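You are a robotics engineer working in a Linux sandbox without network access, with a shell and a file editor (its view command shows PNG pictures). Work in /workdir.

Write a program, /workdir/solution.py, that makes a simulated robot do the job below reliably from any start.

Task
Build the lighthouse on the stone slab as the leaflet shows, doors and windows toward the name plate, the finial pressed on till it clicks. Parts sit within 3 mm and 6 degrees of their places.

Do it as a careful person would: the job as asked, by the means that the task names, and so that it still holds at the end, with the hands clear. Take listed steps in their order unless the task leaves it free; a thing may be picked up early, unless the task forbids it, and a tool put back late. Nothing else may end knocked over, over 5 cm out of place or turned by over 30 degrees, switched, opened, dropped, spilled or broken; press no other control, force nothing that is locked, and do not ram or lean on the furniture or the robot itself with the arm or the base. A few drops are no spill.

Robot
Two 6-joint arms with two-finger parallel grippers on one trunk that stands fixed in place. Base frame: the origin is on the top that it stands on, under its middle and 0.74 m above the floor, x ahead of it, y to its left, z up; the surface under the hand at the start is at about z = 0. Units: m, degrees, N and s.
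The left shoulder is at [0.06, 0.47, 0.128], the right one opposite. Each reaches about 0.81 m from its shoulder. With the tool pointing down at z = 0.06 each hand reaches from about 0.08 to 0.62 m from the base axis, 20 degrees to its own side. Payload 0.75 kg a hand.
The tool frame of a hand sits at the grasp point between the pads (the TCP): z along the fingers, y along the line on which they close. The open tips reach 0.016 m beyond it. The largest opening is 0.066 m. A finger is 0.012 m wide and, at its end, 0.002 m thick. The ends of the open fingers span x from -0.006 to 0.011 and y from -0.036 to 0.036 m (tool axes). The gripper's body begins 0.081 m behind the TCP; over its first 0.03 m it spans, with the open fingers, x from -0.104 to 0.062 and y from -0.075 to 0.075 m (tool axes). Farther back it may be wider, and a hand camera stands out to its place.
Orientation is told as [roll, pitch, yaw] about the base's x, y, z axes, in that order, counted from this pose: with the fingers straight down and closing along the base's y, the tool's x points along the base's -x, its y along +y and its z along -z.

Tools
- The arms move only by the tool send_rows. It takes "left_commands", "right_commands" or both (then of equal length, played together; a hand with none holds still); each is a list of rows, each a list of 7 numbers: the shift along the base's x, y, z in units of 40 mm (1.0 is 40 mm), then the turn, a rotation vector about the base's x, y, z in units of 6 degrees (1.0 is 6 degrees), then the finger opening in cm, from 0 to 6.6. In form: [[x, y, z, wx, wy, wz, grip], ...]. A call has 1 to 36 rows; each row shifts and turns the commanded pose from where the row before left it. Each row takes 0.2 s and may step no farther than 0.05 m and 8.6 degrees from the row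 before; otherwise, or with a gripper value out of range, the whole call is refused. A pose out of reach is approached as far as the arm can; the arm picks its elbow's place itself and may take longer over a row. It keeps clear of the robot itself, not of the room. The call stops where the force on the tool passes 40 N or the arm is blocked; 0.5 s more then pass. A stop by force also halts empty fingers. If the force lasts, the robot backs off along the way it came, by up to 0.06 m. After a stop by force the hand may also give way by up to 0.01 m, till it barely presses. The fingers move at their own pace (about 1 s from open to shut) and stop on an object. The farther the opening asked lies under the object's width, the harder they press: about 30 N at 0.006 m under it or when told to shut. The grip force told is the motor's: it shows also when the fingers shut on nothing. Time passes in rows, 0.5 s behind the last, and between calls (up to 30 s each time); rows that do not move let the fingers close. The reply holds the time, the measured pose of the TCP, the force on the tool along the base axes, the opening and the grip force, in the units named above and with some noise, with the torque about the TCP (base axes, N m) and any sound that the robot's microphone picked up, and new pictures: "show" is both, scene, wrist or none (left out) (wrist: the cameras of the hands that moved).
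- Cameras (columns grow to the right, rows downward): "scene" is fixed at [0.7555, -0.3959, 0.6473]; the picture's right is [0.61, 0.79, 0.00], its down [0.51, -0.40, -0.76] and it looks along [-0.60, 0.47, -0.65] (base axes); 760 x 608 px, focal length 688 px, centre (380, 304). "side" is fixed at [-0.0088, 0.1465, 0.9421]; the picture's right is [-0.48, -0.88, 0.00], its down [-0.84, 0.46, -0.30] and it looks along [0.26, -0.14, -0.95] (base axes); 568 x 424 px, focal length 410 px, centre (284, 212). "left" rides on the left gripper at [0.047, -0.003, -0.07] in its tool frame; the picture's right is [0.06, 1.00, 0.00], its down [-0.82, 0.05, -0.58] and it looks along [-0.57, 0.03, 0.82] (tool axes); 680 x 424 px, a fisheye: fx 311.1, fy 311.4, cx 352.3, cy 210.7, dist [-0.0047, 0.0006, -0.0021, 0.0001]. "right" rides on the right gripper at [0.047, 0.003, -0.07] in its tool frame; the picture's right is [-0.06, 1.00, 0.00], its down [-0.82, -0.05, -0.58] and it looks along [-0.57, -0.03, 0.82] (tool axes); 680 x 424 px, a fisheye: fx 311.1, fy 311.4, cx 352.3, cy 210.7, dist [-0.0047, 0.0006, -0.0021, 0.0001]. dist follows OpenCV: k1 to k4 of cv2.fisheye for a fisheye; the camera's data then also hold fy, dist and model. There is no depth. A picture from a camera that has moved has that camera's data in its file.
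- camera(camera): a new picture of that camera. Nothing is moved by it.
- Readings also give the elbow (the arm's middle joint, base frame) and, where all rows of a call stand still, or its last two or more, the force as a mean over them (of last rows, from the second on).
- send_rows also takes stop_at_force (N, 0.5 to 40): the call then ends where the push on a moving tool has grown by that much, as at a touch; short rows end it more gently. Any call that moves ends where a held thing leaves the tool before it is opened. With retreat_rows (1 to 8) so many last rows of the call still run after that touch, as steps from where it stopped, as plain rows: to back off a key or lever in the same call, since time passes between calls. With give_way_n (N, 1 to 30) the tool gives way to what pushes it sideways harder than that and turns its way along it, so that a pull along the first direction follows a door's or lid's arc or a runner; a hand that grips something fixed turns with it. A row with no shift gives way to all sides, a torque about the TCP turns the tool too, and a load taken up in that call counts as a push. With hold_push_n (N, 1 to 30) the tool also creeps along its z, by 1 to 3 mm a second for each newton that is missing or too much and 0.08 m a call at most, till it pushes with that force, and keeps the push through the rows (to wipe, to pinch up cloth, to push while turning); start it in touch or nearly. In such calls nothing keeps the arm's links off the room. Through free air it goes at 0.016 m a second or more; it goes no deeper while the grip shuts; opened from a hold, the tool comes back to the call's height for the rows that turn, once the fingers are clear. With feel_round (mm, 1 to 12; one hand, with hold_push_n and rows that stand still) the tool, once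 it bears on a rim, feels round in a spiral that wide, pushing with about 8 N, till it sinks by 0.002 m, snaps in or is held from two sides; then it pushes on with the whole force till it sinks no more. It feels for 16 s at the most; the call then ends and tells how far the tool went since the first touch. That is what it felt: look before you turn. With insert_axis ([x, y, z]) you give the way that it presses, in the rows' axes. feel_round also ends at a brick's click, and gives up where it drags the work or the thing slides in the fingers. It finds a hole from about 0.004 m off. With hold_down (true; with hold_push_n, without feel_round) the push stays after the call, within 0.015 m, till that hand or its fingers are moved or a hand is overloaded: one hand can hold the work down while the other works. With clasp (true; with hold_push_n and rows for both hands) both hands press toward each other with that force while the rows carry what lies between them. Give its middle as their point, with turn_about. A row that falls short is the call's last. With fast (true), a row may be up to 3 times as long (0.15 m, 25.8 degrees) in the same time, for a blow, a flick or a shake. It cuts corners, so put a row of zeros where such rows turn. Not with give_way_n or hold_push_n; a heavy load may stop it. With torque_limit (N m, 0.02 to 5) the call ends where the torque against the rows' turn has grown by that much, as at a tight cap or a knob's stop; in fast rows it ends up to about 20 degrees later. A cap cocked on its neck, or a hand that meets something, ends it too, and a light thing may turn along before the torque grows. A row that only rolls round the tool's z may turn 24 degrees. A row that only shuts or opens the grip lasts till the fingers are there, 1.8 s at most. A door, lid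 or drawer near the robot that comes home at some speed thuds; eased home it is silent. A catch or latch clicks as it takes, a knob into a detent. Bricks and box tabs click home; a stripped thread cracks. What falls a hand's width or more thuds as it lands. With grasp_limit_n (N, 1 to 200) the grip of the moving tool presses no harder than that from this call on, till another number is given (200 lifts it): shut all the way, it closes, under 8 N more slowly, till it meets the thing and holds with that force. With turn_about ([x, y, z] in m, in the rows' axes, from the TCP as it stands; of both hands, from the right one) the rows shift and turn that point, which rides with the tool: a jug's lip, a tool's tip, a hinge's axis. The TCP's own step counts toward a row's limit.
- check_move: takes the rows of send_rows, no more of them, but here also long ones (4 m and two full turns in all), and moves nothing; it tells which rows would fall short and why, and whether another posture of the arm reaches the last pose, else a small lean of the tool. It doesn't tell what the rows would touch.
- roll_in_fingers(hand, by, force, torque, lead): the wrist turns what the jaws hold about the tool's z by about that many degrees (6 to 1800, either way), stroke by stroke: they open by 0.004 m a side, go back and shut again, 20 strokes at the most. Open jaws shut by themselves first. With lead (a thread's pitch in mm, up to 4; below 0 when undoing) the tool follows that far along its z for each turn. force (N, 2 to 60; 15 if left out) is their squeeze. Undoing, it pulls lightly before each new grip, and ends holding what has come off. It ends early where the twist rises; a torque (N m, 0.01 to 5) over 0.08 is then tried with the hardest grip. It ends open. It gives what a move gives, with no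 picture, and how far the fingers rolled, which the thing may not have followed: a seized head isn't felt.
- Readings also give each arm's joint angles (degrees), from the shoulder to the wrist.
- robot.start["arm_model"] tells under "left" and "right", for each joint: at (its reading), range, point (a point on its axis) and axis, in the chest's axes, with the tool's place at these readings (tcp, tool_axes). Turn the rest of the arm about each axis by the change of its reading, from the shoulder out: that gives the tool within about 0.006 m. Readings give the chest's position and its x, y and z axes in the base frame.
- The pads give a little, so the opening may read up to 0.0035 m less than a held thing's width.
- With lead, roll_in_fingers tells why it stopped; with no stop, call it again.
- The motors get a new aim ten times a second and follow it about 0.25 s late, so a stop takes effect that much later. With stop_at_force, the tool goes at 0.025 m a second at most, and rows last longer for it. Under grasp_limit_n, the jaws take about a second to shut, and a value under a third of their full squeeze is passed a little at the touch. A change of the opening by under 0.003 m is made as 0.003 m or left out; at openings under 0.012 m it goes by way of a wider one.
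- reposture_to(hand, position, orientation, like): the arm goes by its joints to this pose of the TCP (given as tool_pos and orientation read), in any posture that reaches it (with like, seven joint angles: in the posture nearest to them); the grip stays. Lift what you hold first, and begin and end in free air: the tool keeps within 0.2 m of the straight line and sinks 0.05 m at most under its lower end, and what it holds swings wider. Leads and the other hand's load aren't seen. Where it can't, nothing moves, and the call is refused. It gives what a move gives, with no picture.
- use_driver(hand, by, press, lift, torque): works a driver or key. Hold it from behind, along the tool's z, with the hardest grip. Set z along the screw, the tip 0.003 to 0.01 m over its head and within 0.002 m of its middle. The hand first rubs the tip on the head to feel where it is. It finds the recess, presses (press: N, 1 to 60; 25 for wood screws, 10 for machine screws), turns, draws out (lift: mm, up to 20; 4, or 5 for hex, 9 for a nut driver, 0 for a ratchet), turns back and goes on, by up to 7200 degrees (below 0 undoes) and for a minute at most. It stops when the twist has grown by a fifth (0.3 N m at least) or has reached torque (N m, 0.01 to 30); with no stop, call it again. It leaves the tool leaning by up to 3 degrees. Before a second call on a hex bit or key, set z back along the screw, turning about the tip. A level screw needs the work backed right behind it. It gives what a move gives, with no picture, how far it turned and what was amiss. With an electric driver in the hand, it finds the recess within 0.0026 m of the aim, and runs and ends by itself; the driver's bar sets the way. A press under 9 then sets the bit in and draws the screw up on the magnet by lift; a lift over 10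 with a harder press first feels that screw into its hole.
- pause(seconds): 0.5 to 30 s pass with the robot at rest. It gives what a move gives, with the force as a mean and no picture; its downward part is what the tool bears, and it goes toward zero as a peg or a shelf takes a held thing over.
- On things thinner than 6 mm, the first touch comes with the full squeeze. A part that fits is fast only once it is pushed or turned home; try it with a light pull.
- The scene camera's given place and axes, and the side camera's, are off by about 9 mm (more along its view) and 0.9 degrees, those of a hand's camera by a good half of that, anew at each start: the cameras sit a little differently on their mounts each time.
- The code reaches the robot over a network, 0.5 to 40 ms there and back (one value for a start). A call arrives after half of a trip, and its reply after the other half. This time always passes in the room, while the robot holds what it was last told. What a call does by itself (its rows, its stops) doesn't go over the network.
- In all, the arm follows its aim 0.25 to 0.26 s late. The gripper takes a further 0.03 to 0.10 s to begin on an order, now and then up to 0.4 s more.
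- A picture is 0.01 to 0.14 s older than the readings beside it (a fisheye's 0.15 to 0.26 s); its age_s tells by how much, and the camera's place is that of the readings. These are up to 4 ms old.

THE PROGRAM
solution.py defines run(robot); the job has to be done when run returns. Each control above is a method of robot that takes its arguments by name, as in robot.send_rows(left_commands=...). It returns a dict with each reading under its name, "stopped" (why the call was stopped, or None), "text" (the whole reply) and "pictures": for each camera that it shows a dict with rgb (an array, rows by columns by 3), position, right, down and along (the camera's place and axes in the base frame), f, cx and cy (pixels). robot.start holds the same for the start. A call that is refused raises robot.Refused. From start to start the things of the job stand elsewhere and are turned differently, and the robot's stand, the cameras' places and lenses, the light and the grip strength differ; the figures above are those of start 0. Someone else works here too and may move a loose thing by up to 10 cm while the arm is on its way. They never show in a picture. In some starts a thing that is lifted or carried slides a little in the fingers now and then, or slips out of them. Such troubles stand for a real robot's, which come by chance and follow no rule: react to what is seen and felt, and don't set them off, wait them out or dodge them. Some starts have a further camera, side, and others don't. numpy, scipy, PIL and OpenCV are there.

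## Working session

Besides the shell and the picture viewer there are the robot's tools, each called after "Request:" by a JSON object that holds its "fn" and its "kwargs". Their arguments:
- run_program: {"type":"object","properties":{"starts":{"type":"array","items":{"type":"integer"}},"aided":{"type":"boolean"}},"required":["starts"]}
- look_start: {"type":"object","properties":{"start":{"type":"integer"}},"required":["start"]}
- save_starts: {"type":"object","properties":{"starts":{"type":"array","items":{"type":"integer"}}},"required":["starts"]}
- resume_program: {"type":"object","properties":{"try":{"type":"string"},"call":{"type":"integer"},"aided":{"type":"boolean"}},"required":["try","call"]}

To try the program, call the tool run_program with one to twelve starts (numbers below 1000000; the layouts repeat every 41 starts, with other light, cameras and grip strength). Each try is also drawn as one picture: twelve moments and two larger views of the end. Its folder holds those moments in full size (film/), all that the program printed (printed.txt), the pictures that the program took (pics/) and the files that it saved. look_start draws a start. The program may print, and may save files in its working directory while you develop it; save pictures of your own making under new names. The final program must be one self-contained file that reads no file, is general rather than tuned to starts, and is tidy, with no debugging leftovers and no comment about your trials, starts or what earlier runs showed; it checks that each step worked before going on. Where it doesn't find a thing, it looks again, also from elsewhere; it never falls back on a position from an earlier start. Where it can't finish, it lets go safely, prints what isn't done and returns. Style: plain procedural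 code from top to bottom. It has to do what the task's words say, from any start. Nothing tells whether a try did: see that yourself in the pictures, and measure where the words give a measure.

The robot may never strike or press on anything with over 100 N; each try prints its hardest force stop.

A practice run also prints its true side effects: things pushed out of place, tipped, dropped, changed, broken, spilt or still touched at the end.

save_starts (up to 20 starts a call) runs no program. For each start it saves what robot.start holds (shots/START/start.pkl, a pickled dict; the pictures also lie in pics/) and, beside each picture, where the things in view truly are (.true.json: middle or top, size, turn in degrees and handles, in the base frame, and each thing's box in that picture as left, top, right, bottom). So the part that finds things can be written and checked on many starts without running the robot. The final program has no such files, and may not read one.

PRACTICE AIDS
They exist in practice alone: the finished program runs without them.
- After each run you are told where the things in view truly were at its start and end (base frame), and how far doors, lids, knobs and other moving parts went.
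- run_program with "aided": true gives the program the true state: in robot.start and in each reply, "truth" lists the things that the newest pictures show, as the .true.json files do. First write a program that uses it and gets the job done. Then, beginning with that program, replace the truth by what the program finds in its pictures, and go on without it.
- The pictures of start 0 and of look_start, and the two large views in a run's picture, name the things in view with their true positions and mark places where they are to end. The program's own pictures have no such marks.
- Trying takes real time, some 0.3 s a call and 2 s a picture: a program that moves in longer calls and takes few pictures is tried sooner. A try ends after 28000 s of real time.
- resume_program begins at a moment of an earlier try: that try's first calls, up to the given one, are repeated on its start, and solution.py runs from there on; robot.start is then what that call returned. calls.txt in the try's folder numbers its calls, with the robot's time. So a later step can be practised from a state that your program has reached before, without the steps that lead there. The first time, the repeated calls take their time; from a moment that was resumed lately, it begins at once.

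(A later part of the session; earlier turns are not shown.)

```bash
cd /workdir; cat > lib0.py <<'E'
import pickle, json, glob, numpy as np
def truth(s):
    T={}
    for f in glob.glob(f'shots/{s}/pics/*.true.json'):
        for t in json.load(open(f))['things']: T[t['name']]=t
    return T
def start(s): return pickle.load(open(f'shots/{s}/start.pkl','rb'))
E
python3 -c "
from lib0 import *
ref=None
def rel(T,n,tr):
    t=T[n];b=T[tr];a=np.radians(b['yaw']+90);d=np.array(t['centre'][:2])-b['centre'][:2]
    R=np.array([[np.cos(a),np.sin(a)],[-np.sin(a),np.cos(a)]]);return np.round(R@d*1000).astype(int),int((t['yaw']-b['yaw']+180)%360-180),t['tilt'],t['centre'][2]
T1=truth(1)
names=[n for n in T1 if 'tray' not in n and 'leaflet' not in n and 'slab' not in n]
tray=lambda n:'tower tray' if 'drum' in n else 'lantern tray'
ref={n:rel(T1,n,tray(n)) for n in names}
print(ref)
for s in range(44):
    T=truth(s)
    f=lambda n:(T[n]['centre'][:2],T[n]['yaw'])
    o=f'{s}: slab {f(\"stone slab\")} LT {f(\"lantern tray\")} TT {f(\"tower tray\")} leaf {f(\"lighthouse leaflet\")}'
    for n in names:
        if n not in T: o+=' MISSING '+n; continue
        r=rel(T,n,tray(n))
        if np.abs(r[0]-ref[n][0]).max()>3 or abs(r[1])>2 or r[2]: o+=f' | {n.split()[-1]} {r[0]} y{r[1]} t{r[2]} z{r[3]}'
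    o+=str([n for n in T if n not in T1])
    print(o)
"
```

```text
{'door drum': (array([51, 49]), 0, 0, 0.027), 'wide red drum': (array([-55, -45]), 0, 0, 0.027), 'window drum': (array([-54,  50]), 0, 0, 0.027), 'narrow red drum': (array([ 50, -46]), 0, 0, 0.027), 'black gallery': (array([62, 57]), 0, 0, 0.017), 'yellow lamp': (array([70, -5]), 0, 0, 0.019), 'clear lantern': (array([ 65, -61]), 0, 0, 0.023), 'green dome': (array([-5, 60]), 0, 0, 0.022), 'white cottage': (array([-68,  50]), 0, 0, 0.021), 'red roof': (array([-68, -45]), 0, 0, 0.021), 'orange life ring': (array([  0, -60]), 0, 0, 0.01), 'brass finial': (array([5, 0]), 0, 0, 0.016)}
0: slab ([0.347, 0.07], -82.0) LT ([0.322, -0.181], -86.0) TT ([0.303, 0.296], -88.0) leaf ([0.607, 0.051], -79.0) | lamp [ 14 -22] y114 t0 z0.019 | finial [  7 129] y-17 t88 z0.007[]
1: slab ([0.313, 0.057], -83.0) LT ([0.315, -0.178], -93.0) TT ([0.323, 0.284], -88.0) leaf ([0.588, 0.121], -81.0)[]
2: slab ([0.34, 0.055], -78.0) LT ([0.33, -0.17], -90.0) TT ([0.322, 0.31], -96.0) leaf ([0.595, 0.094], -98.0) | finial [ 37 -17] y-104 t88 z0.012[]
3: slab ([0.287, 0.062], 142.0) LT ([0.277, -0.174], -92.0) TT ([0.266, 0.305], -86.0) leaf ([0.533, 0.003], -91.0)[]
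4: slab ([0.311, 0.053], 83.0) LT ([0.332, -0.169], -90.0) TT ([0.326, 0.31], -90.0) leaf ([0.586, 0.096], -86.0) | lamp [22 -4] y-38 t0 z0.019 | cottage [-76  30] y-89 t0 z0.021 | finial [-87  89] y-111 t88 z0.012[]
5: slab ([0.289, 0.059], 176.0) LT ([0.321, -0.186], -88.0) TT ([0.301, 0.297], -97.0) leaf ([0.593, 0.074], -88.0)[]
6: slab ([0.305, 0.064], -69.0) LT ([0.33, -0.166], -92.0) TT ([0.308, 0.315], -95.0) leaf ([0.573, 0.072], -87.0) | finial [-9 -6] y27 t88 z0.012[]
7: slab ([0.354, 0.066], -87.0) LT ([0.33, -0.17], -90.0) TT ([0.304, 0.303], -98.0) leaf ([0.596, 0.072], -87.0) | finial [  0 113] y52 t88 z0.007[]
8: slab ([0.284, 0.052], -173.0) LT ([0.33, -0.17], -90.0) TT ([0.306, 0.32], -85.0) leaf ([0.579, -0.002], -84.0) | finial [30  6] y177 t88 z0.012[]
9: slab ([0.227, 0.063], 46.0) LT ([0.272, -0.176], -86.0) TT ([0.263, 0.294], -88.0) leaf ([0.552, 0.047], -88.0)[]
10: slab ([0.289, 0.062], -86.0) LT ([0.274, -0.178], -84.0) TT ([0.271, 0.298], -89.0) leaf ([0.541, 0.086], -96.0)[]
11: slab ([0.293, 0.078], -89.0) LT ([0.272, -0.184], -85.0) TT ([0.257, 0.306], -95.0) leaf ([0.518, 0.056], -92.0) | finial [-13 -16] y-88 t88 z0.012[]
12: slab ([0.446, -0.016], 11.0) LT ([0.429, 0.212], 94.0) TT ([0.44, -0.234], 87.0) leaf ([0.178, 0.021], 91.0) | finial [29 -2] y-80 t88 z0.012[]
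13: slab ([0.305, 0.055], 28.0) LT ([0.325, -0.183], -89.0) TT ([0.301, 0.306], -79.0) leaf ([0.594, 0.016], -88.0) | lamp [ 44 -10] y-85 t0 z0.019[]
14: slab ([0.279, 0.058], 3.0) LT ([0.327, -0.166], -85.0) TT ([0.3, 0.286], -93.0) leaf ([0.577, 0.064], -92.0) | lamp [43  1] y51 t0 z0.019 | finial [  2 -20] y-133 t88 z0.012[]
15: slab ([0.317, 0.062], -102.0) LT ([0.33, -0.17], -90.0) TT ([0.305, 0.293], -92.0) leaf ([0.603, 0.088], -91.0) | finial [-2 -7] y53 t88 z0.012[]
16: slab ([0.289, 0.085], 3.0) LT ([0.33, -0.17], -90.0) TT ([0.301, 0.3], -84.0) leaf ([0.571, 0.047], -88.0) | lamp [48 -8] y-30 t0 z0.019[]
17: slab ([0.351, 0.066], -93.0) LT ([0.33, -0.17], -90.0) TT ([0.309, 0.307], -98.0) leaf ([0.588, 0.05], -83.0) | lamp [ -1 115] y112 t0 z0.014 | cottage [-77  59] y-28 t0 z0.021 | finial [ -6 -14] y-30 t88 z0.012[]
18: slab ([0.336, 0.055], -86.0) LT ([0.32, -0.175], -92.0) TT ([0.332, 0.28], -92.0) leaf ([0.594, 0.1], -98.0) | gallery [68 68] y32 t0 z0.017 | lamp [53 -7] y169 t0 z0.019 | finial [-9  4] y54 t88 z0.012[]
19: slab ([0.344, 0.08], -162.0) LT ([0.33, -0.17], -90.0) TT ([0.317, 0.306], -93.0) leaf ([0.577, 0.029], -90.0) | finial [-14 119] y8 t88 z0.007[]
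20: slab ([0.292, 0.07], -23.0) LT ([0.328, -0.189], -94.0) TT ([0.302, 0.322], -104.0) leaf ([0.567, -0.016], -90.0) | lamp [ 23 -12] y-103 t0 z0.019 | finial [-14 134] y-7 t88 z0.007[]
21: slab ([0.231, 0.044], 97.0) LT ([0.28, -0.17], -90.0) TT ([0.245, 0.283], -101.0) leaf ([0.505, 0.067], -90.0) | finial [-21  14] y-137 t88 z0.012[]
22: slab ([0.329, 0.064], -82.0) LT ([0.33, -0.17], -90.0) TT ([0.313, 0.304], -91.0) leaf ([0.591, 0.069], -86.0) | lamp [ 43 -10] y173 t0 z0.019[]
23: slab ([0.327, 0.046], -176.0) LT ([0.33, -0.17], -90.0) TT ([0.297, 0.298], -92.0) leaf ([0.595, 0.081], -82.0) | finial [-11 -22] y-104 t88 z0.012[]
24: slab ([0.337, 0.068], 161.0) LT ([0.316, -0.174], -94.0) TT ([0.297, 0.315], -99.0) leaf ([0.574, 0.049], -91.0)[]
25: slab ([0.343, 0.05], -98.0) LT ([0.321, -0.178], -95.0) TT ([0.302, 0.304], -97.0) leaf ([0.583, 0.034], -98.0) | finial [  5 -17] y45 t88 z0.012[]
26: slab ([0.331, 0.071], -93.0) LT ([0.33, -0.17], -90.0) TT ([0.325, 0.318], -88.0) leaf ([0.599, 0.093], -101.0) | lamp [27  1] y69 t0 z0.019 | finial [-21  -7] y-69 t88 z0.012[]
27: slab ([0.276, 0.072], 159.0) LT ([0.327, -0.165], -87.0) TT ([0.292, 0.291], -87.0) leaf ([0.573, 0.004], -90.0) | lamp [51 -1] y-105 t0 z0.019[]
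28: slab ([0.293, 0.059], 109.0) LT ([0.315, -0.183], -93.0) TT ([0.298, 0.317], -88.0) leaf ([0.584, 0.073], -94.0)[]
29: slab ([0.332, 0.043], -177.0) LT ([0.325, -0.187], -93.0) TT ([0.308, 0.276], -97.0) leaf ([0.562, -0.005], -92.0) | finial [  6 -12] y-28 t88 z0.012[]
30: slab ([0.335, 0.07], -89.0) LT ([0.328, -0.174], -92.0) TT ([0.33, 0.29], -90.0) leaf ([0.604, 0.079], -92.0) | finial [ 1 -7] y-30 t88 z0.012[]
31: slab ([0.336, 0.084], -5.0) LT ([0.321, -0.181], -97.0) TT ([0.304, 0.295], -91.0) leaf ([0.578, 0.09], -85.0)[]
32: slab ([0.304, 0.087], 169.0) LT ([0.325, -0.172], -87.0) TT ([0.3, 0.294], -91.0) leaf ([0.592, 0.076], -86.0) | lamp [ 35 -11] y89 t0 z0.019 | finial [-17 -12] y178 t88 z0.012[]
33: slab ([0.321, 0.067], 11.0) LT ([0.312, -0.174], -95.0) TT ([0.306, 0.289], -100.0) leaf ([0.573, -0.002], -94.0)[]
34: slab ([0.287, 0.074], -93.0) LT ([0.271, -0.178], -88.0) TT ([0.274, 0.315], -86.0) leaf ([0.513, 0.043], -91.0) | lamp [-29 123] y70 t0 z0.014[]
35: slab ([0.332, 0.046], 0.0) LT ([0.32, -0.174], -88.0) TT ([0.296, 0.307], -85.0) leaf ([0.595, 0.076], -93.0) | lamp [45  2] y-107 t0 z0.019[]
36: slab ([0.321, 0.059], -91.0) LT ([0.32, -0.163], -86.0) TT ([0.31, 0.289], -82.0) leaf ([0.598, 0.017], -90.0) | finial [-25  16] y20 t88 z0.012[]
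37: slab ([0.318, 0.067], -80.0) LT ([0.33, -0.17], -90.0) TT ([0.323, 0.296], -87.0) leaf ([0.585, 0.123], -98.0)[]
38: slab ([0.318, 0.067], -158.0) LT ([0.323, -0.17], -83.0) TT ([0.306, 0.322], -98.0) leaf ([0.596, 0.08], -93.0)[]
39: slab ([0.321, 0.068], -85.0) LT ([0.33, -0.17], -90.0) TT ([0.33, 0.318], -87.0) leaf ([0.567, 0.132], -90.0) | lamp [-19 114] y87 t0 z0.014 | finial [ 28 117] y171 t88 z0.007[]
40: slab ([0.319, 0.06], -180.0) LT ([0.317, -0.172], -95.0) TT ([0.308, 0.299], -92.0) leaf ([0.581, 0.092], -96.0)[]
41: slab ([0.347, 0.07], -82.0) LT ([0.322, -0.181], -86.0) TT ([0.303, 0.296], -88.0) leaf ([0.607, 0.051], -79.0) | lamp [ 14 -22] y114 t0 z0.019 | finial [  7 129] y-17 t88 z0.007[]
42: slab ([0.313, 0.057], -83.0) LT ([0.315, -0.178], -93.0) TT ([0.323, 0.284], -88.0) leaf ([0.588, 0.121], -81.0)[]
43: slab ([0.34, 0.055], -78.0) LT ([0.33, -0.17], -90.0) TT ([0.322, 0.31], -96.0) leaf ([0.595, 0.094], -98.0) | finial [ 37 -17] y-104 t88 z0.012[]
```

```bash
cd /workdir; python3 -c "
import cv2, numpy as np
ims=[]
for s in (12,53):
  row=[]
  for c in ('scene','side','left','right'):
    im=cv2.imread(f'shots/{s}/pics/000_{c}.png')
    row.append(cv2.resize(im,(int(im.shape[1]*424/im.shape[0]),424)))
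  ims.append(np.hstack(row[:2])); ims.append(np.hstack(row[2:]))
W=max(i.shape[1] for i in ims)
cv2.imwrite('v/a.jpg',np.vstack([np.pad(i,((0,0),(0,W-i.shape[1]),(0,0))) for i in ims]))
"; python3 -c "
from lib0 import *
for s in range(60):
    d=start(s)
    print(s,list(d['pictures']),d['left_tool_pos'],d['right_tool_pos'],d['arm_model']['left']['point'][1],d['arm_model']['right']['point'][1], d['pictures'].get('side',{}).get('position'),d['pictures']['left']['f'],d['pictures']['left']['cx'],d['pictures']['right']['f'],d['pictures']['right']['rgb'].shape)
" | awk 'NR%4==1'
```

```text
0 ['scene', 'right', 'left', 'side'] [0.3735, 0.1854, 0.2182] [0.3381, -0.1, 0.2441] [0.06, 0.47, 0.0] [0.06, -0.47, 0.0] [-0.0088  0.1465  0.9421] 311.1 352.3 311.1 (424, 680, 3)
4 ['scene', 'right', 'left', 'side'] [0.3253, 0.1366, 0.2192] [0.2762, -0.0843, 0.2685] [0.06, 0.47, 0.0] [0.06, -0.47, 0.0] [-0.0353  0.0288  0.9588] 311.1 352.3 311.1 (424, 680, 3)
8 ['scene', 'right', 'left', 'side'] [0.3206, 0.1463, 0.2195] [0.3126, -0.1639, 0.2741] [0.06, 0.47, 0.0] [0.06, -0.47, 0.0] [0.7518 0.5118 0.6874] 311.1 352.3 311.1 (424, 680, 3)
12 ['scene', 'right', 'left', 'side'] [0.3999, 0.2619, 0.2197] [0.3438, -0.0759, 0.2183] [0.06, 0.47, 0.0] [0.06, -0.47, 0.0] [ 1.0386 -0.7462  1.4584] 311.1 352.3 311.1 (424, 680, 3)
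16 ['scene', 'right', 'left', 'side'] [0.3184, 0.1504, 0.2198] [0.3378, -0.0987, 0.2194] [0.06, 0.47, 0.0] [0.06, -0.47, 0.0] [ 0.8744 -0.2566  0.6019] 311.1 352.3 311.1 (424, 680, 3)
20 ['scene', 'right', 'left', 'side'] [0.3568, 0.2166, 0.2196] [0.3247, -0.1369, 0.2577] [0.06, 0.47, 0.0] [0.06, -0.47, 0.0] [ 1.0647 -0.1983  1.0083] 311.1 352.3 311.1 (424, 680, 3)
24 ['scene', 'right', 'left', 'side'] [0.3218, 0.1435, 0.219] [0.313, -0.1624, 0.2707] [0.06, 0.47, 0.0] [0.06, -0.47, 0.0] [0.7243 0.5897 0.6203] 311.1 352.3 311.1 (424, 680, 3)
28 ['scene', 'right', 'left', 'side'] [0.3267, 0.1319, 0.2195] [0.3293, -0.1259, 0.219] [0.06, 0.47, 0.0] [0.06, -0.47, 0.0] [-0.5593  0.9595  1.2433] 311.1 352.3 311.1 (424, 680, 3)
32 ['scene', 'right', 'left', 'side'] [0.3232, 0.1422, 0.2648] [0.3329, -0.1153, 0.2463] [0.06, 0.47, 0.0] [0.06, -0.47, 0.0] [ 0.8817 -0.1358  0.6619] 311.1 352.3 311.1 (424, 680, 3)
36 ['scene', 'right', 'left', 'side'] [0.335, 0.1097, 0.2179] [0.3307, -0.1222, 0.2182] [0.06, 0.47, 0.0] [0.06, -0.47, 0.0] [0.0836 0.1251 0.9792] 311.1 352.3 311.1 (424, 680, 3)
40 ['scene', 'right', 'left', 'side'] [0.3306, 0.1216, 0.2191] [0.3693, -0.1934, 0.2195] [0.06, 0.47, 0.0] [0.06, -0.47, 0.0] [-0.3106  0.7417  0.9901] 311.1 352.3 311.1 (424, 680, 3)
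44 ['scene', 'right', 'left', 'side'] [0.321, 0.1452, 0.2419] [0.3335, -0.1139, 0.2189] [0.06, 0.47, 0.0] [0.06, -0.47, 0.0] [-0.3588 -1.0702  1.1271] 311.1 352.3 311.1 (424, 680, 3)
48 ['scene', 'right', 'left', 'side'] [0.3614, 0.2078, 0.2187] [0.3416, -0.0864, 0.2173] [0.06, 0.47, 0.0] [0.06, -0.47, 0.0] [-0.4299 -1.0893  0.9948] 311.1 352.3 311.1 (424, 680, 3)
52 ['scene', 'right', 'left', 'side'] [0.3205, 0.1472, 0.2631] [0.3126, -0.1624, 0.2468] [0.06, 0.47, 0.0] [0.06, -0.47, 0.0] [-0.6497 -0.738   0.4139] 311.1 352.3 311.1 (424, 680, 3)
56 ['scene', 'right', 'left', 'side'] [0.3199, 0.1464, 0.2182] [0.317, -0.154, 0.2187] [0.06, 0.47, 0.0] [0.06, -0.47, 0.0] [ 0.8132 -0.1848  0.7385] 311.1 352.3 311.1 (424, 680, 3)
```

View /workdir/v/a.jpg

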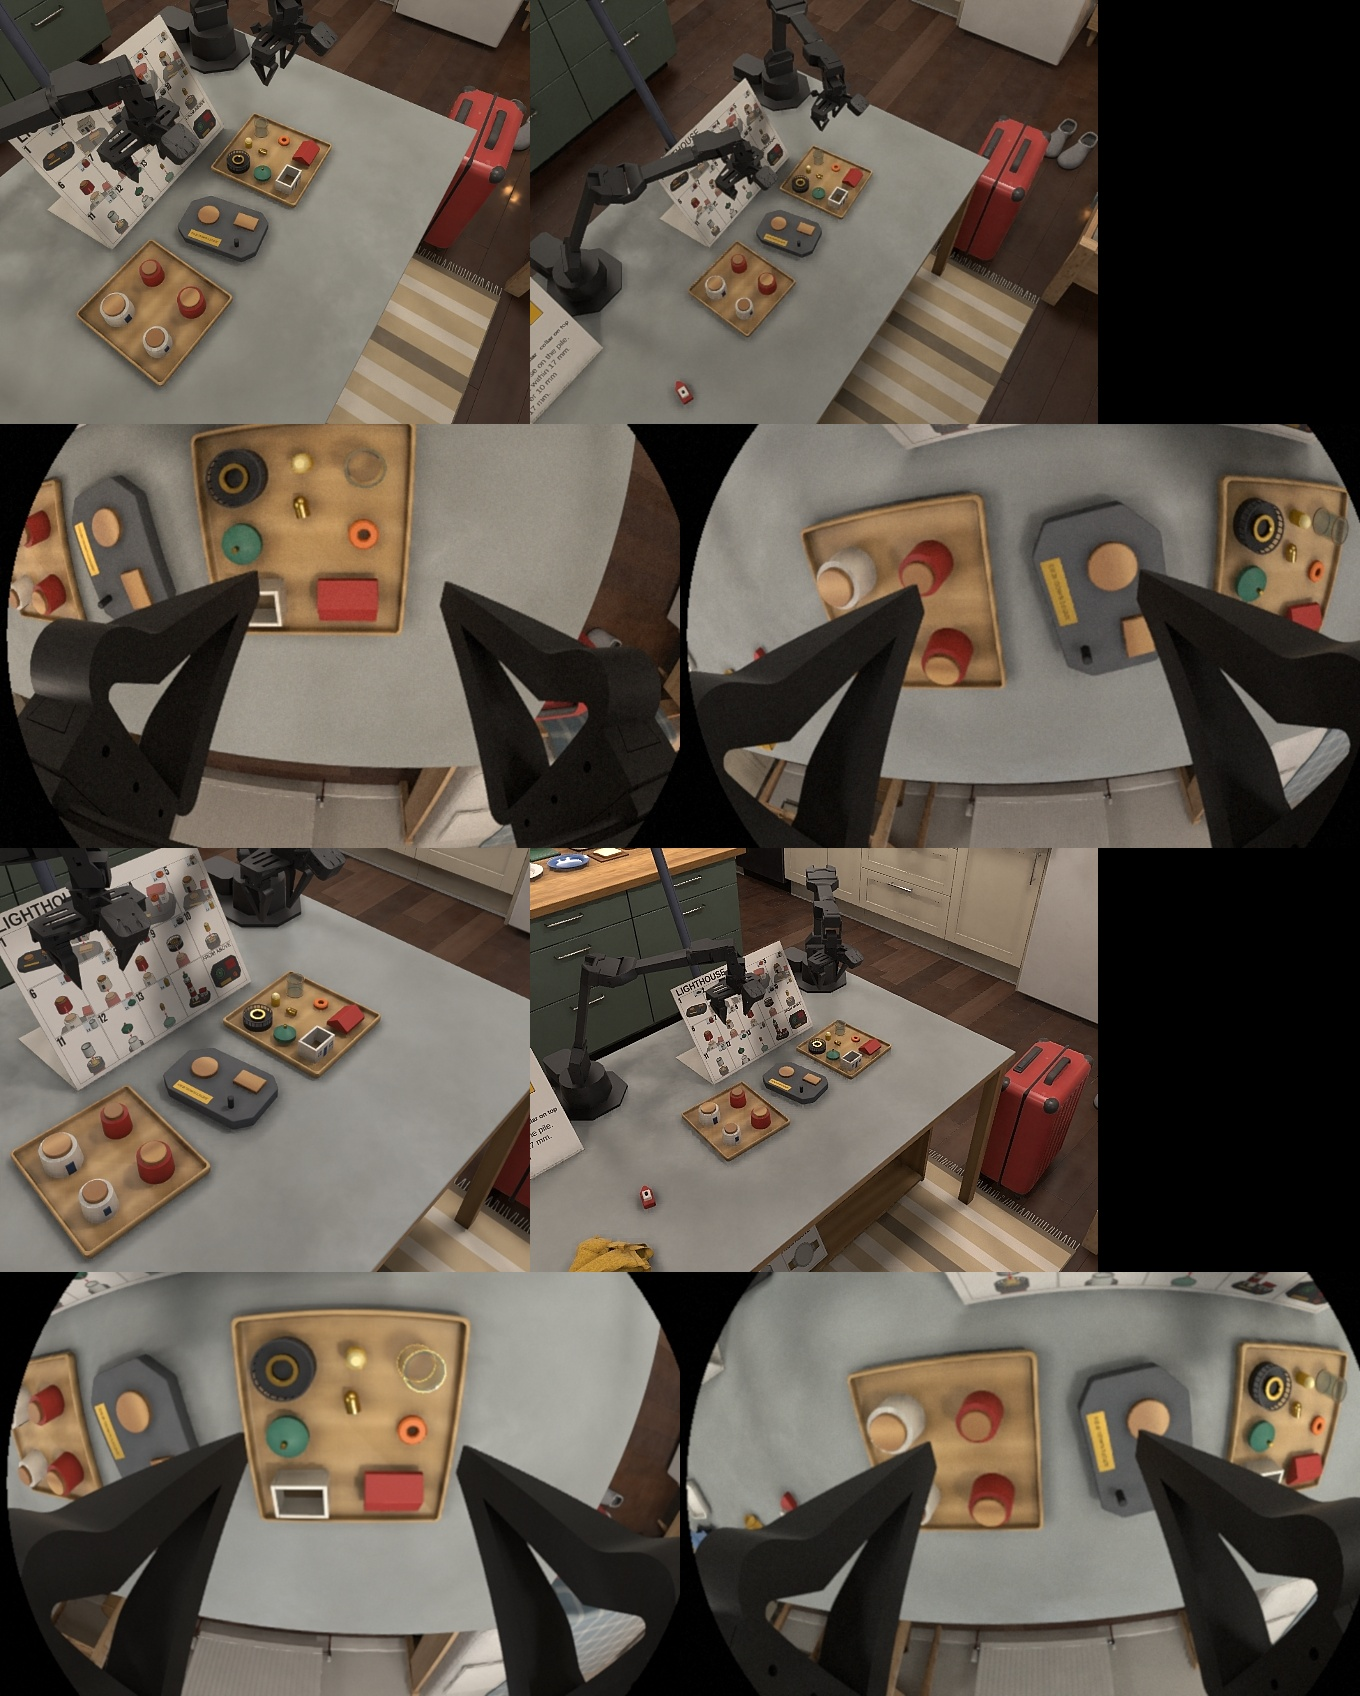

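```bash
cd /workdir; mkdir -p dev; cat > dev/probe_base.py <<'E'
import numpy as np, pickle, os, time, sys
from scipy.spatial.transform import Rotation as Ro
R0=np.diag([-1.,1,-1])
def ori2R(o): return Ro.from_euler('xyz',o,degrees=True).as_matrix()@R0
LOG=[]
class A:
    def __init__(s,robot):
        s.r=robot; s.last=robot.start
        s.p={h:np.array(robot.start[h+'_tool_pos'],float) for h in('left','right')}
        s.R={h:ori2R(robot.start[h+'_orientation']) for h in('left','right')}
        s.g={h:6.6 for h in('left','right')}
    def go(s,h,p=None,o=None,g=None,show='none',still=2,step=0.03,tag='',**kw):
        p=s.p[h] if p is None else np.array(p,float)
        R=s.R[h] if o is None else (ori2R(o) if np.ndim(o)==1 else o)
        if g is not None: s.g[h]=g
        d=p-s.p[h]; w=Ro.from_matrix(R@s.R[h].T).as_rotvec(degrees=True)
        n=int(max(1,np.ceil(np.linalg.norm(d)/step),np.ceil(np.linalg.norm(w)/8)))
        rows=[[*(d/n/0.04),*(w/n/6),s.g[h]]]*n+[[0,0,0,0,0,0,s.g[h]]]*still
        rows=[[float(x) for x in r] for r in rows]
        while rows:
            r=s.r.send_rows(**{h+'_commands':rows[:36]},show=show if len(rows)<=36 else 'none',**kw); rows=rows[36:]
        s.p[h]=p; s.R[h]=R; s.last=r
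        LOG.append(dict(h=h,p=p,R=R,g=s.g[h],r=r,tag=tag))
        print(tag,h,'t',r['t'],'cmd',np.round(p,4),'err',np.round((np.array(r[h+'_tool_pos'])-p)*1000,1),'rot',np.round(Ro.from_matrix(ori2R(r[h+'_orientation'])@R.T).as_rotvec(degrees=True),1),'F',r[h+'_contact_force'],'w',r[h+'_grip_width'],r[h+'_grasp_force'],r['stopped'])
        return r
def save(): pickle.dump(LOG,open('log.pkl','wb'))
E
cat dev/probe_base.py > solution.py; cat >> solution.py <<'E'
def run(robot):
    print(os.getcwd(), os.listdir('.'), os.path.exists('/workdir/dev'), os.cpu_count(), [m for m in dir(robot) if not m.startswith('_')])
    print(robot.start.keys())
    a=A(robot)
    a.go('right',[0.30,-0.25,0.25])
    for z in (0.23,0.15,0.09):
        for y in (0.20,0.12,0.04,-0.04,-0.11):
            x=0.44+(z-0.09)*0.5
            r=a.go('left',[x,y,z],[0,-40,0],show='wrist')
    print(r['text']); print(r.keys()); print(r.get('truth'))
    r=robot.camera(camera='scene'); print(r['text'], r.keys())
    save()
E
```

```text
(no output)
```

Request:
{"fn": "run_program", "kwargs": {"starts": [5], "aided": true}}

```text
start 5: the program ran to its end; ended at 28 s after 17 calls; force stops 0; side effects: none; picture: runs/004_start5/film.png
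truly, at the start (base frame, m): stone slab middle [0.289, 0.059, 0.023], turned 176.0 degrees; door drum middle [0.357, 0.341, 0.027], turned -97.0 degrees; wide red drum middle [0.241, 0.26, 0.027], turned -97.0 degrees; window drum middle [0.253, 0.354, 0.027], turned -97.0 degrees; narrow red drum middle [0.345, 0.247, 0.027], turned -97.0 degrees; black gallery middle [0.381, -0.126, 0.017], turned -88.0 degrees; yellow lamp middle [0.391, -0.189, 0.019], turned -88.0 degrees; clear lantern middle [0.388, -0.244, 0.023], turned -88.0 degrees; green dome middle [0.314, -0.126, 0.022], turned -88.0 degrees; white cottage middle [0.251, -0.138, 0.021], turned -88.0 degrees; red roof middle [0.254, -0.233, 0.021], turned -88.0 degrees; orange life ring middle [0.323, -0.246, 0.01], turned -88.0 degrees; brass finial middle [0.326, -0.186, 0.016], turned -88.0 degrees; lantern tray middle [0.321, -0.186, 0.008], turned -88.0 degrees; lighthouse leaflet middle [0.593, 0.074, 0.133], turned -88.0 degrees; tower tray middle [0.301, 0.297, 0.008], turned -97.0 degrees
truly, at the end (base frame, m): stone slab middle [0.289, 0.059, 0.023], turned 176.0 degrees; door drum middle [0.357, 0.341, 0.027], turned -97.0 degrees; wide red drum middle [0.241, 0.26, 0.027], turned -97.0 degrees; window drum middle [0.253, 0.354, 0.027], turned -97.0 degrees; narrow red drum middle [0.345, 0.247, 0.027], turned -97.0 degrees; black gallery middle [0.381, -0.126, 0.017], turned -88.0 degrees; yellow lamp middle [0.391, -0.189, 0.019], turned -88.0 degrees; clear lantern middle [0.388, -0.244, 0.023], turned -88.0 degrees; green dome middle [0.314, -0.126, 0.022], turned -88.0 degrees; white cottage middle [0.251, -0.138, 0.021], turned -88.0 degrees; red roof middle [0.254, -0.233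, 0.021], turned -88.0 degrees; orange life ring middle [0.323, -0.246, 0.01], turned -88.0 degrees; brass finial middle [0.326, -0.186, 0.016], turned -88.0 degrees; lighthouse leaflet middle [0.593, 0.074, 0.133], turned -88.0 degrees; lantern tray middle [0.321, -0.186, 0.008], turned -88.0 degrees; tower tray middle [0.301, 0.297, 0.008], turned -97.0 degrees
, 'right_elbow', "left joints allow a turn about the tool's z of", 'chest position', 'chest axes', 'truth', 'pictures'])
[{'name': 'stone slab', 'centre': [0.289, 0.059, 0.023], 'size': [0.18, 0.12, 0.046], 'yaw': 176.0, 'tilt': 0, 'foot_top_z': [0.0, 0.046]}, {'name': 'door drum', 'centre': [0.357, 0.341, 0.027], 'size': [0.058, 0.058, 0.044], 'yaw': -97.0, 'tilt': 0, 'foot_top_z': [0.005, 0.049]}, {'name': 'wide red drum', 'centre': [0.241, 0.26, 0.027], 'size': [0.054, 0.054, 0.044], 'yaw': -97.0, 'tilt': 0, 'foot_top_z': [0.005, 0.049]}, {'name': 'window drum', 'centre': [0.253, 0.354, 0.027], 'size': [0.05, 0.05, 0.044], 'yaw': -97.0, 'tilt': 0, 'foot_top_z': [0.005, 0.049]}, {'name': 'narrow red drum', 'centre': [0.345, 0.247, 0.027], 'size': [0.046, 0.046, 0.044], 'yaw': -97.0, 'tilt': 0, 'foot_top_z': [0.005, 0.049]}, {'name': 'black gallery', 'centre': [0.381, -0.126, 0.017], 'size': [0.056, 0.056, 0.023], 'yaw': -88.0, 'tilt': 0, 'foot_top_z': [0.005, 0.028]}, {'name': 'yellow lamp', 'centre': [0.391, -0.189, 0.019], 'size': [0.018, 0.018, 0.027], 'yaw': -88.0, 'tilt': 0, 'foot_top_z': [0.005, 0.032]}, {'name': 'clear lantern', 'centre': [0.388, -0.244, 0.023], 'size': [0.035, 0.035, 0.036], 'yaw': -88.0, 'tilt': 0, 'foot_top_z': [0.005, 0.041]}, {'name': 'green dome', 'centre': [0.314, -0.126, 0.022], 'size': [0.042, 0.042, 0.034], 'yaw': -88.0, 'tilt': 0, 'foot_top_z': [0.005, 0.039]}, {'name': 'white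 cottage', 'centre': [0.251, -0.138, 0.021], 'size': [0.056, 0.04, 0.032], 'yaw': -88.0, 'tilt': 0, 'foot_top_z': [0.005, 0.037]}, {'name': 'red roof', 'centre': [0.254, -0.233, 0.021], 'size': [0.06, 0.046, 0.031], 'yaw': -88.0, 'tilt': 0, 'foot_top_z': [0.005, 0.036]}, {'name': 'orange life ring', 'centre': [0.323, -0.246, 0.01], 'size': [0.029, 0.029, 0.01], 'yaw': -88.0, 'tilt': 0, 'foot_top_z': [0.005, 0.015]}, {'name': 'brass finial', 'centre': [0.326, -0.186, 0.016], 'size': [0.015, 0.015, 0.021], 'yaw': -88.0, 'tilt': 0, 'foot_top_z': [0.005, 0.026]}, {'name': 'lighthouse leaflet', 'centre': [0.593, 0.074, 0.133], 'size': [0.42, 0.193, 0.265], 'yaw': -88.0, 'tilt': 0, 'foot_top_z': [0.0, 0.265]}, {'name': 'lantern tray', 'centre': [0.321, -0.186, 0.008], 'size': [0.21, 0.225, 0.016], 'yaw': -88.0, 'tilt': 0, 'foot_top_z': [0.0, 0.016]}, {'name': 'tower tray', 'centre': [0.301, 0.297, 0.008], 'size': [0.21, 0.225, 0.016], 'yaw': -97.0, 'tilt': 0, 'foot_top_z': [0.0, 0.016]}]
taken dict_keys(['stopped', 'text', 'taken', 'truth', 'pictures'])
```

```bash
cd /workdir; ls runs/004_start5 runs/004_start5/*/; cut -c1-420 runs/004_start5/printed.txt | head -60; cat runs/004_start5/calls.txt | head -5
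```

```text
runs/004_start5:
calls.txt
film
film.png
log.pkl
pics
printed.txt
solution.py

runs/004_start5/film/:
00_0s.png
01_6s.png
02_6s.png
03_12s.png
04_12s.png
05_18s.png
06_18s.png
07_25s.png
08_25s.png
09_28s.png
10_28s.png
11_28s.png

runs/004_start5/pics/:
000_left.json
000_left.png
000_right.json
000_right.png
000_scene.json
000_scene.png
000_side.json
000_side.png
002_left.json
002_left.png
003_left.json
003_left.png
005_left.json
005_left.png
006_left.json
006_left.png
007_left.json
007_left.png
008_left.json
008_left.png
010_left.json
010_left.png
011_left.json
011_left.png
012_left.json
012_left.png
013_left.json
013_left.png
015_left.json
015_left.png
016_left.json
016_left.png
017_left.json
017_left.png
019_left.json
019_left.png
020_left.json
020_left.png
021_scene.json
021_scene.png
/workdir/runs/004_start5 ['.link', 'solution.py', 'printed.txt', 'pics'] True 2 ['Refused', 'start']
dict_keys(['stopped', 'text', 't', 'left_tool_pos', 'left_orientation', 'left_contact_force', 'left_wrist_torque', 'left_grip_width', 'left_grasp_force', 'left_joint angles', 'left_elbow', 'right_tool_pos', 'right_orientation', 'right_contact_force', 'right_wrist_torque', 'right_grip_width', 'right_grasp_force', 'right_joint angles', 'right_elbow', 'chest position', 'chest axes', 'truth', 'pictures', 'arm_model'])
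 right t 1.8 cmd [ 0.3  -0.25  0.25] err [ 5.3  1.6 -1.1] rot [ 0.1 -0.1 -0. ] F [5.2, 3.3, 1.7] w 0.066 0.0 None
 left t 4.1 cmd [0.51 0.2  0.23] err [-0.6 -5.  -9.4] rot [ 0.4  1.2 -0.7] F [5.6, -5.1, 1.4] w 0.066 0.0 None
 left t 5.7 cmd [0.51 0.12 0.23] err [-3.2 -1.2 -2. ] rot [-0.2  0.3 -0.8] F [-5.8, 6.8, -2.2] w 0.066 0.1 None
 left t 7.2 cmd [0.51 0.04 0.23] err [-1.2  0.8 -0.6] rot [-0.1  0.2 -0.7] F [-4.5, 5.3, -2.0] w 0.066 0.0 None
 left t 8.0 cmd [ 0.51 -0.04  0.23] err [-1.5 62.6 -1. ] rot [ 0.   0.1 -0.7] F [-3.8, 5.7, -1.0] w 0.066 0.0 None
 left t 8.8 cmd [ 0.51 -0.11  0.23] err [ -1.5 132.6  -0.7] rot [ 0.   0.1 -0.7] F [-0.4, 0.3, 0.9] w 0.066 0.1 None
 left t 12.1 cmd [0.47 0.2  0.15] err [ -1.5 130.5  -3.8] rot [-0.2  0.8 -0.4] F [5.8, -3.7, -0.7] w 0.066 0.0 None
 left t 13.6 cmd [0.47 0.12 0.15] err [ -3.  132.9   0.8] rot [-0.4  0.2 -0.6] F [-3.8, 4.5, -0.4] w 0.066 0.3 None
 left t 15.2 cmd [0.47 0.04 0.15] err [ -2.5 133.   -0.6] rot [-0.2  0.2 -0.7] F [-3.9, 3.7, 0.4] w 0.066 0.0 None
 left t 16.7 cmd [ 0.47 -0.04  0.15] err [ -4.4 131.2  -0.9] rot [ 0.1 -0.  -0.8] F [-4.9, 6.5, -1.1] w 0.066 0.0 None
 left t 18.3 cmd [ 0.47 -0.11  0.15] err [ -2.6 133.7  -2.3] rot [ 0.   0.  -0.6] F [-4.3, 9.0, -1.6] w 0.066 0.0 None
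 left t 21.4 cmd [0.44 0.2  0.09] err [ -2.2 131.5  -3.7] rot [-0.2  0.5 -0.7] F [4.5, -2.4, -0.8] w 0.066 0.1 None
 left t 23.0 cmd [0.44 0.12 0.09] err [ -3.  135.    0.7] rot [-0.3  0.1 -0.8] F [-3.3, 2.9, 0.3] w 0.066 0.1 None
 left t 24.5 cmd [0.44 0.04 0.09] err [ -1.1 134.5   1.3] rot [-0.1  0.  -0.8] F [-3.6, 4.3, 0.3] w 0.066 0.0 None
 left t 26.1 cmd [ 0.44 -0.04  0.09] err [ -4.2 134.3  -1.1] rot [-0.2 -0.1 -0.6] F [-4.2, 5.9, 0.9] w 0.066 0.1 None
 left t 27.6 cmd [ 0.44 -0.11  0.09] err [ -0.8 135.9  -0.5] rot [-0.  -0.1 -0.6] F [-4.0, 7.5, -0.1] w 0.066 0.1 None
t: 27.6
left_tool_pos: [0.4392, 0.0259, 0.0895]
left_orientation: [0.0, -40.1, -0.6]
left_contact_force: [-4.0, 7.5, -0.1]
left_mean force: [-3.76, 6.81, 0.13]
left_wrist_torque: [-0.1, -0.09, -0.11]
left_grip_width: 0.066
left_grasp_force: 0.1
left_joint angles: [60.5, 35.8, 0.0, 72.5, -41.6, 56.8, 78.8]
left_elbow: [0.1701, 0.275, 0.3359]
right_tool_pos: [0.3052, -0.2484, 0.2489]
right_orientation: [-0.6, 0.7, 0.3]
right_contact_force: [5.7, 3.8, 2.7]
right_mean force: [4.72, 4.0, 2.02]
right_wrist_torque: [0.12, -0.06, 0.01]
right_grip_width: 0.066
right_grasp_force: 0.1
right_joint angles: [42.1, -4.8, 0.0, 91.7, 0.1, 94.1, 41.8]
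right_elbow: [0.0851, -0.4471, 0.432]
left joints allow a turn about the tool's z of: [250.0, -90.0]
chest position: [0.0001, 0.0001, 0.1279]
chest axes: [[1.0, 0.0, 0.0], [0.0, 1.0, 0.0], [0.0, 0.0, 1.0]]
dict_keys(['stopped', 'text', 't', 'left_tool_pos', 'left_orientation', 'left_contact_force', 'left_mean force', 'left_wrist_torque', 'left_grip_width', 'left_grasp_force', 'left_joint angles', 'left_elbow', 'right_tool_pos', 'right_orientation', 'right_contact_force', 'right_mean force', 'right_wrist_torque', 'right_grip_width', 'right_grasp_force', 'right_joint angles', 'right_elbow', "left joints allow a turn abou
[{'name': 'stone slab', 'centre': [0.289, 0.059, 0.023], 'size': [0.18, 0.12, 0.046], 'yaw': 176.0, 'tilt': 0, 'foot_top_z': [0.0, 0.046]}, {'name': 'door drum', 'centre': [0.357, 0.341, 0.027], 'size': [0.058, 0.058, 0.044], 'yaw': -97.0, 'tilt': 0, 'foot_top_z': [0.005, 0.049]}, {'name': 'wide red drum', 'centre': [0.241, 0.26, 0.027], 'size': [0.054, 0.054, 0.044], 'yaw': -97.0, 'tilt': 0, 'foot_top_z': [0.005, 0.
taken dict_keys(['stopped', 'text', 'taken', 'truth', 'pictures'])
1 1.8 s send_rows
2 4.1 s send_rows
3 5.7 s send_rows
4 7.2 s send_rows
5 8.0 s send_rows
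```

```bash
cd /workdir; cat > dev/mont.py <<'E'
import sys, cv2, numpy as np
def mont(files,cols,out,rot=False,scale=1.0,crop=None):
    ims=[]
    for f in files:
        im=cv2.imread(f) if isinstance(f,str) else f
        if crop: im=im[crop[1]:crop[3],crop[0]:crop[2]]
        if rot: im=im[::-1,::-1]
        if scale!=1: im=cv2.resize(im,None,fx=scale,fy=scale,interpolation=cv2.INTER_CUBIC if scale>1 else cv2.INTER_AREA)
        im=np.ascontiguousarray(im)
        if isinstance(f,str): cv2.putText(im,f.split('/')[-1][:-4],(4,14),0,0.5,(0,255,255),1)
        ims.append(im)
    H=max(i.shape[0] for i in ims);W=max(i.shape[1] for i in ims)
    ims=[np.pad(i,((0,H-i.shape[0]),(0,W-i.shape[1]),(0,0))) for i in ims]
    while len(ims)%cols: ims.append(np.zeros_like(ims[0]))
    cv2.imwrite(out,np.vstack([np.hstack(ims[i:i+cols]) for i in range(0,len(ims),cols)]),[cv2.IMWRITE_JPEG_QUALITY,92])
E
python3 -c "
import sys; sys.path.insert(0,'dev')
from mont import *
import glob
fs=sorted(glob.glob('runs/004_start5/pics/0*_left.png'))[1:]
mont(fs,4,'v/a.jpg',rot=True,scale=0.6)
"
```

```text
(no output)
```

View /workdir/v/a.jpg

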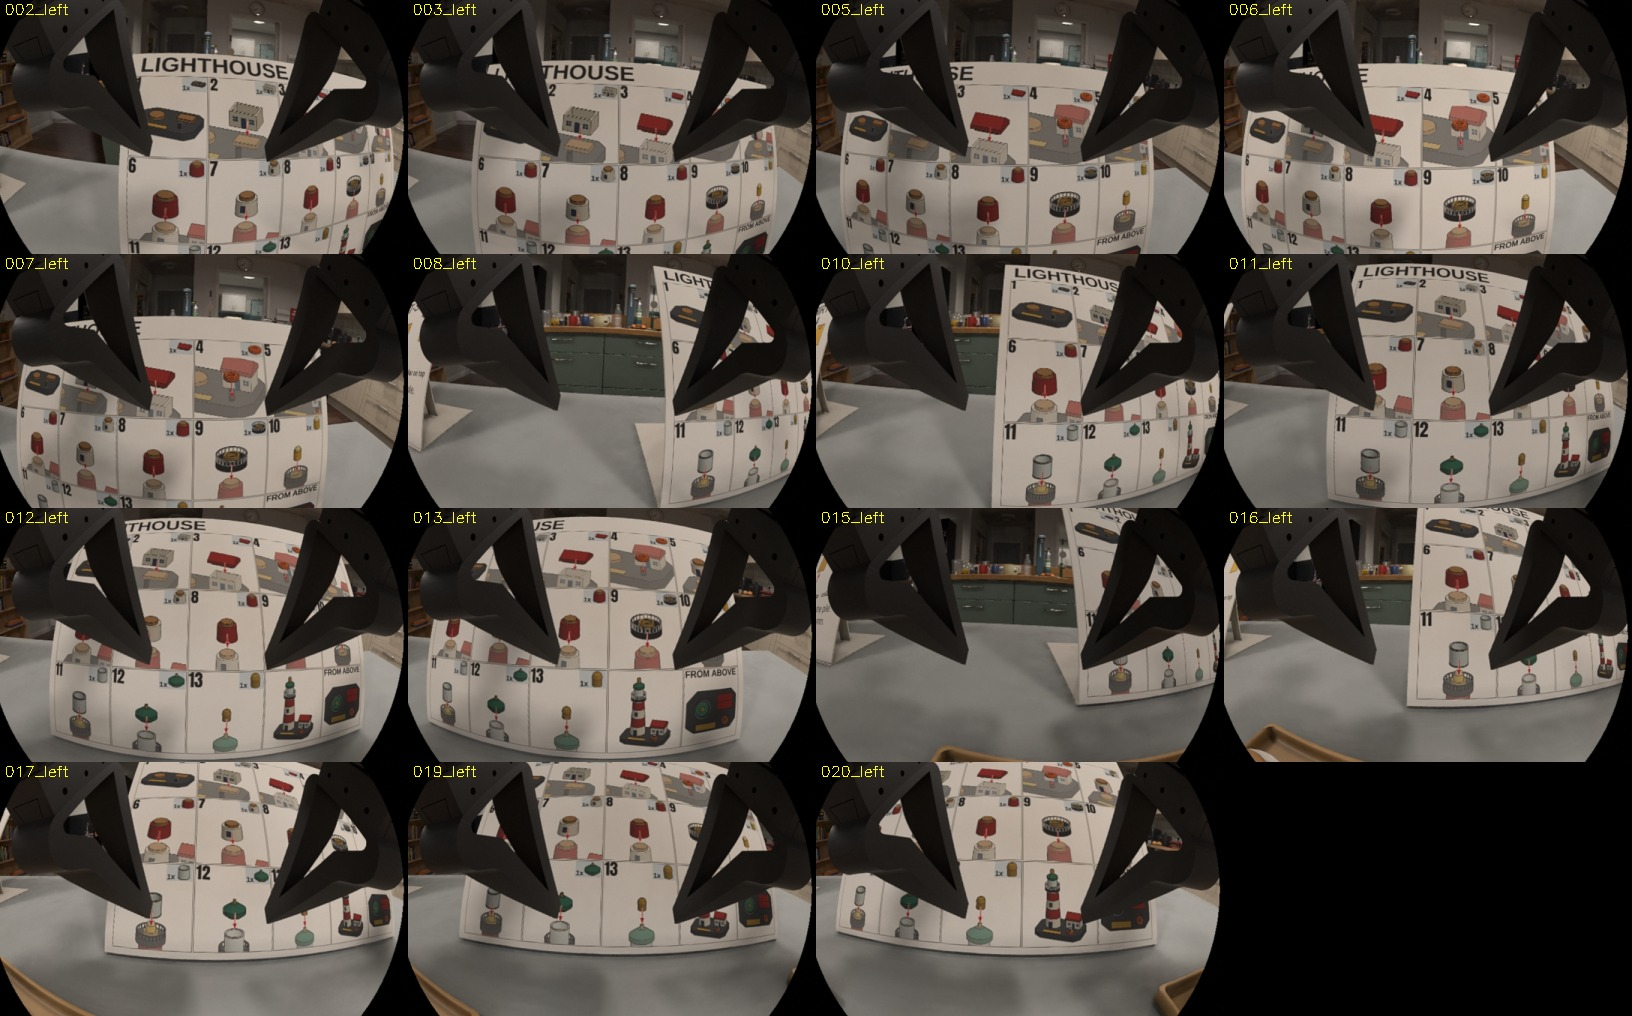

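```bash
cd /workdir; python3 -c "
import sys; sys.path.insert(0,'dev')
from mont import *
P='runs/004_start5/pics/'
mont([P+f'{n}_left.png' for n in ('003','007','013','020')],2,'v/a.jpg',rot=True,scale=2.0,crop=(120,0,570,400))
"
```

```text
(no output)
```

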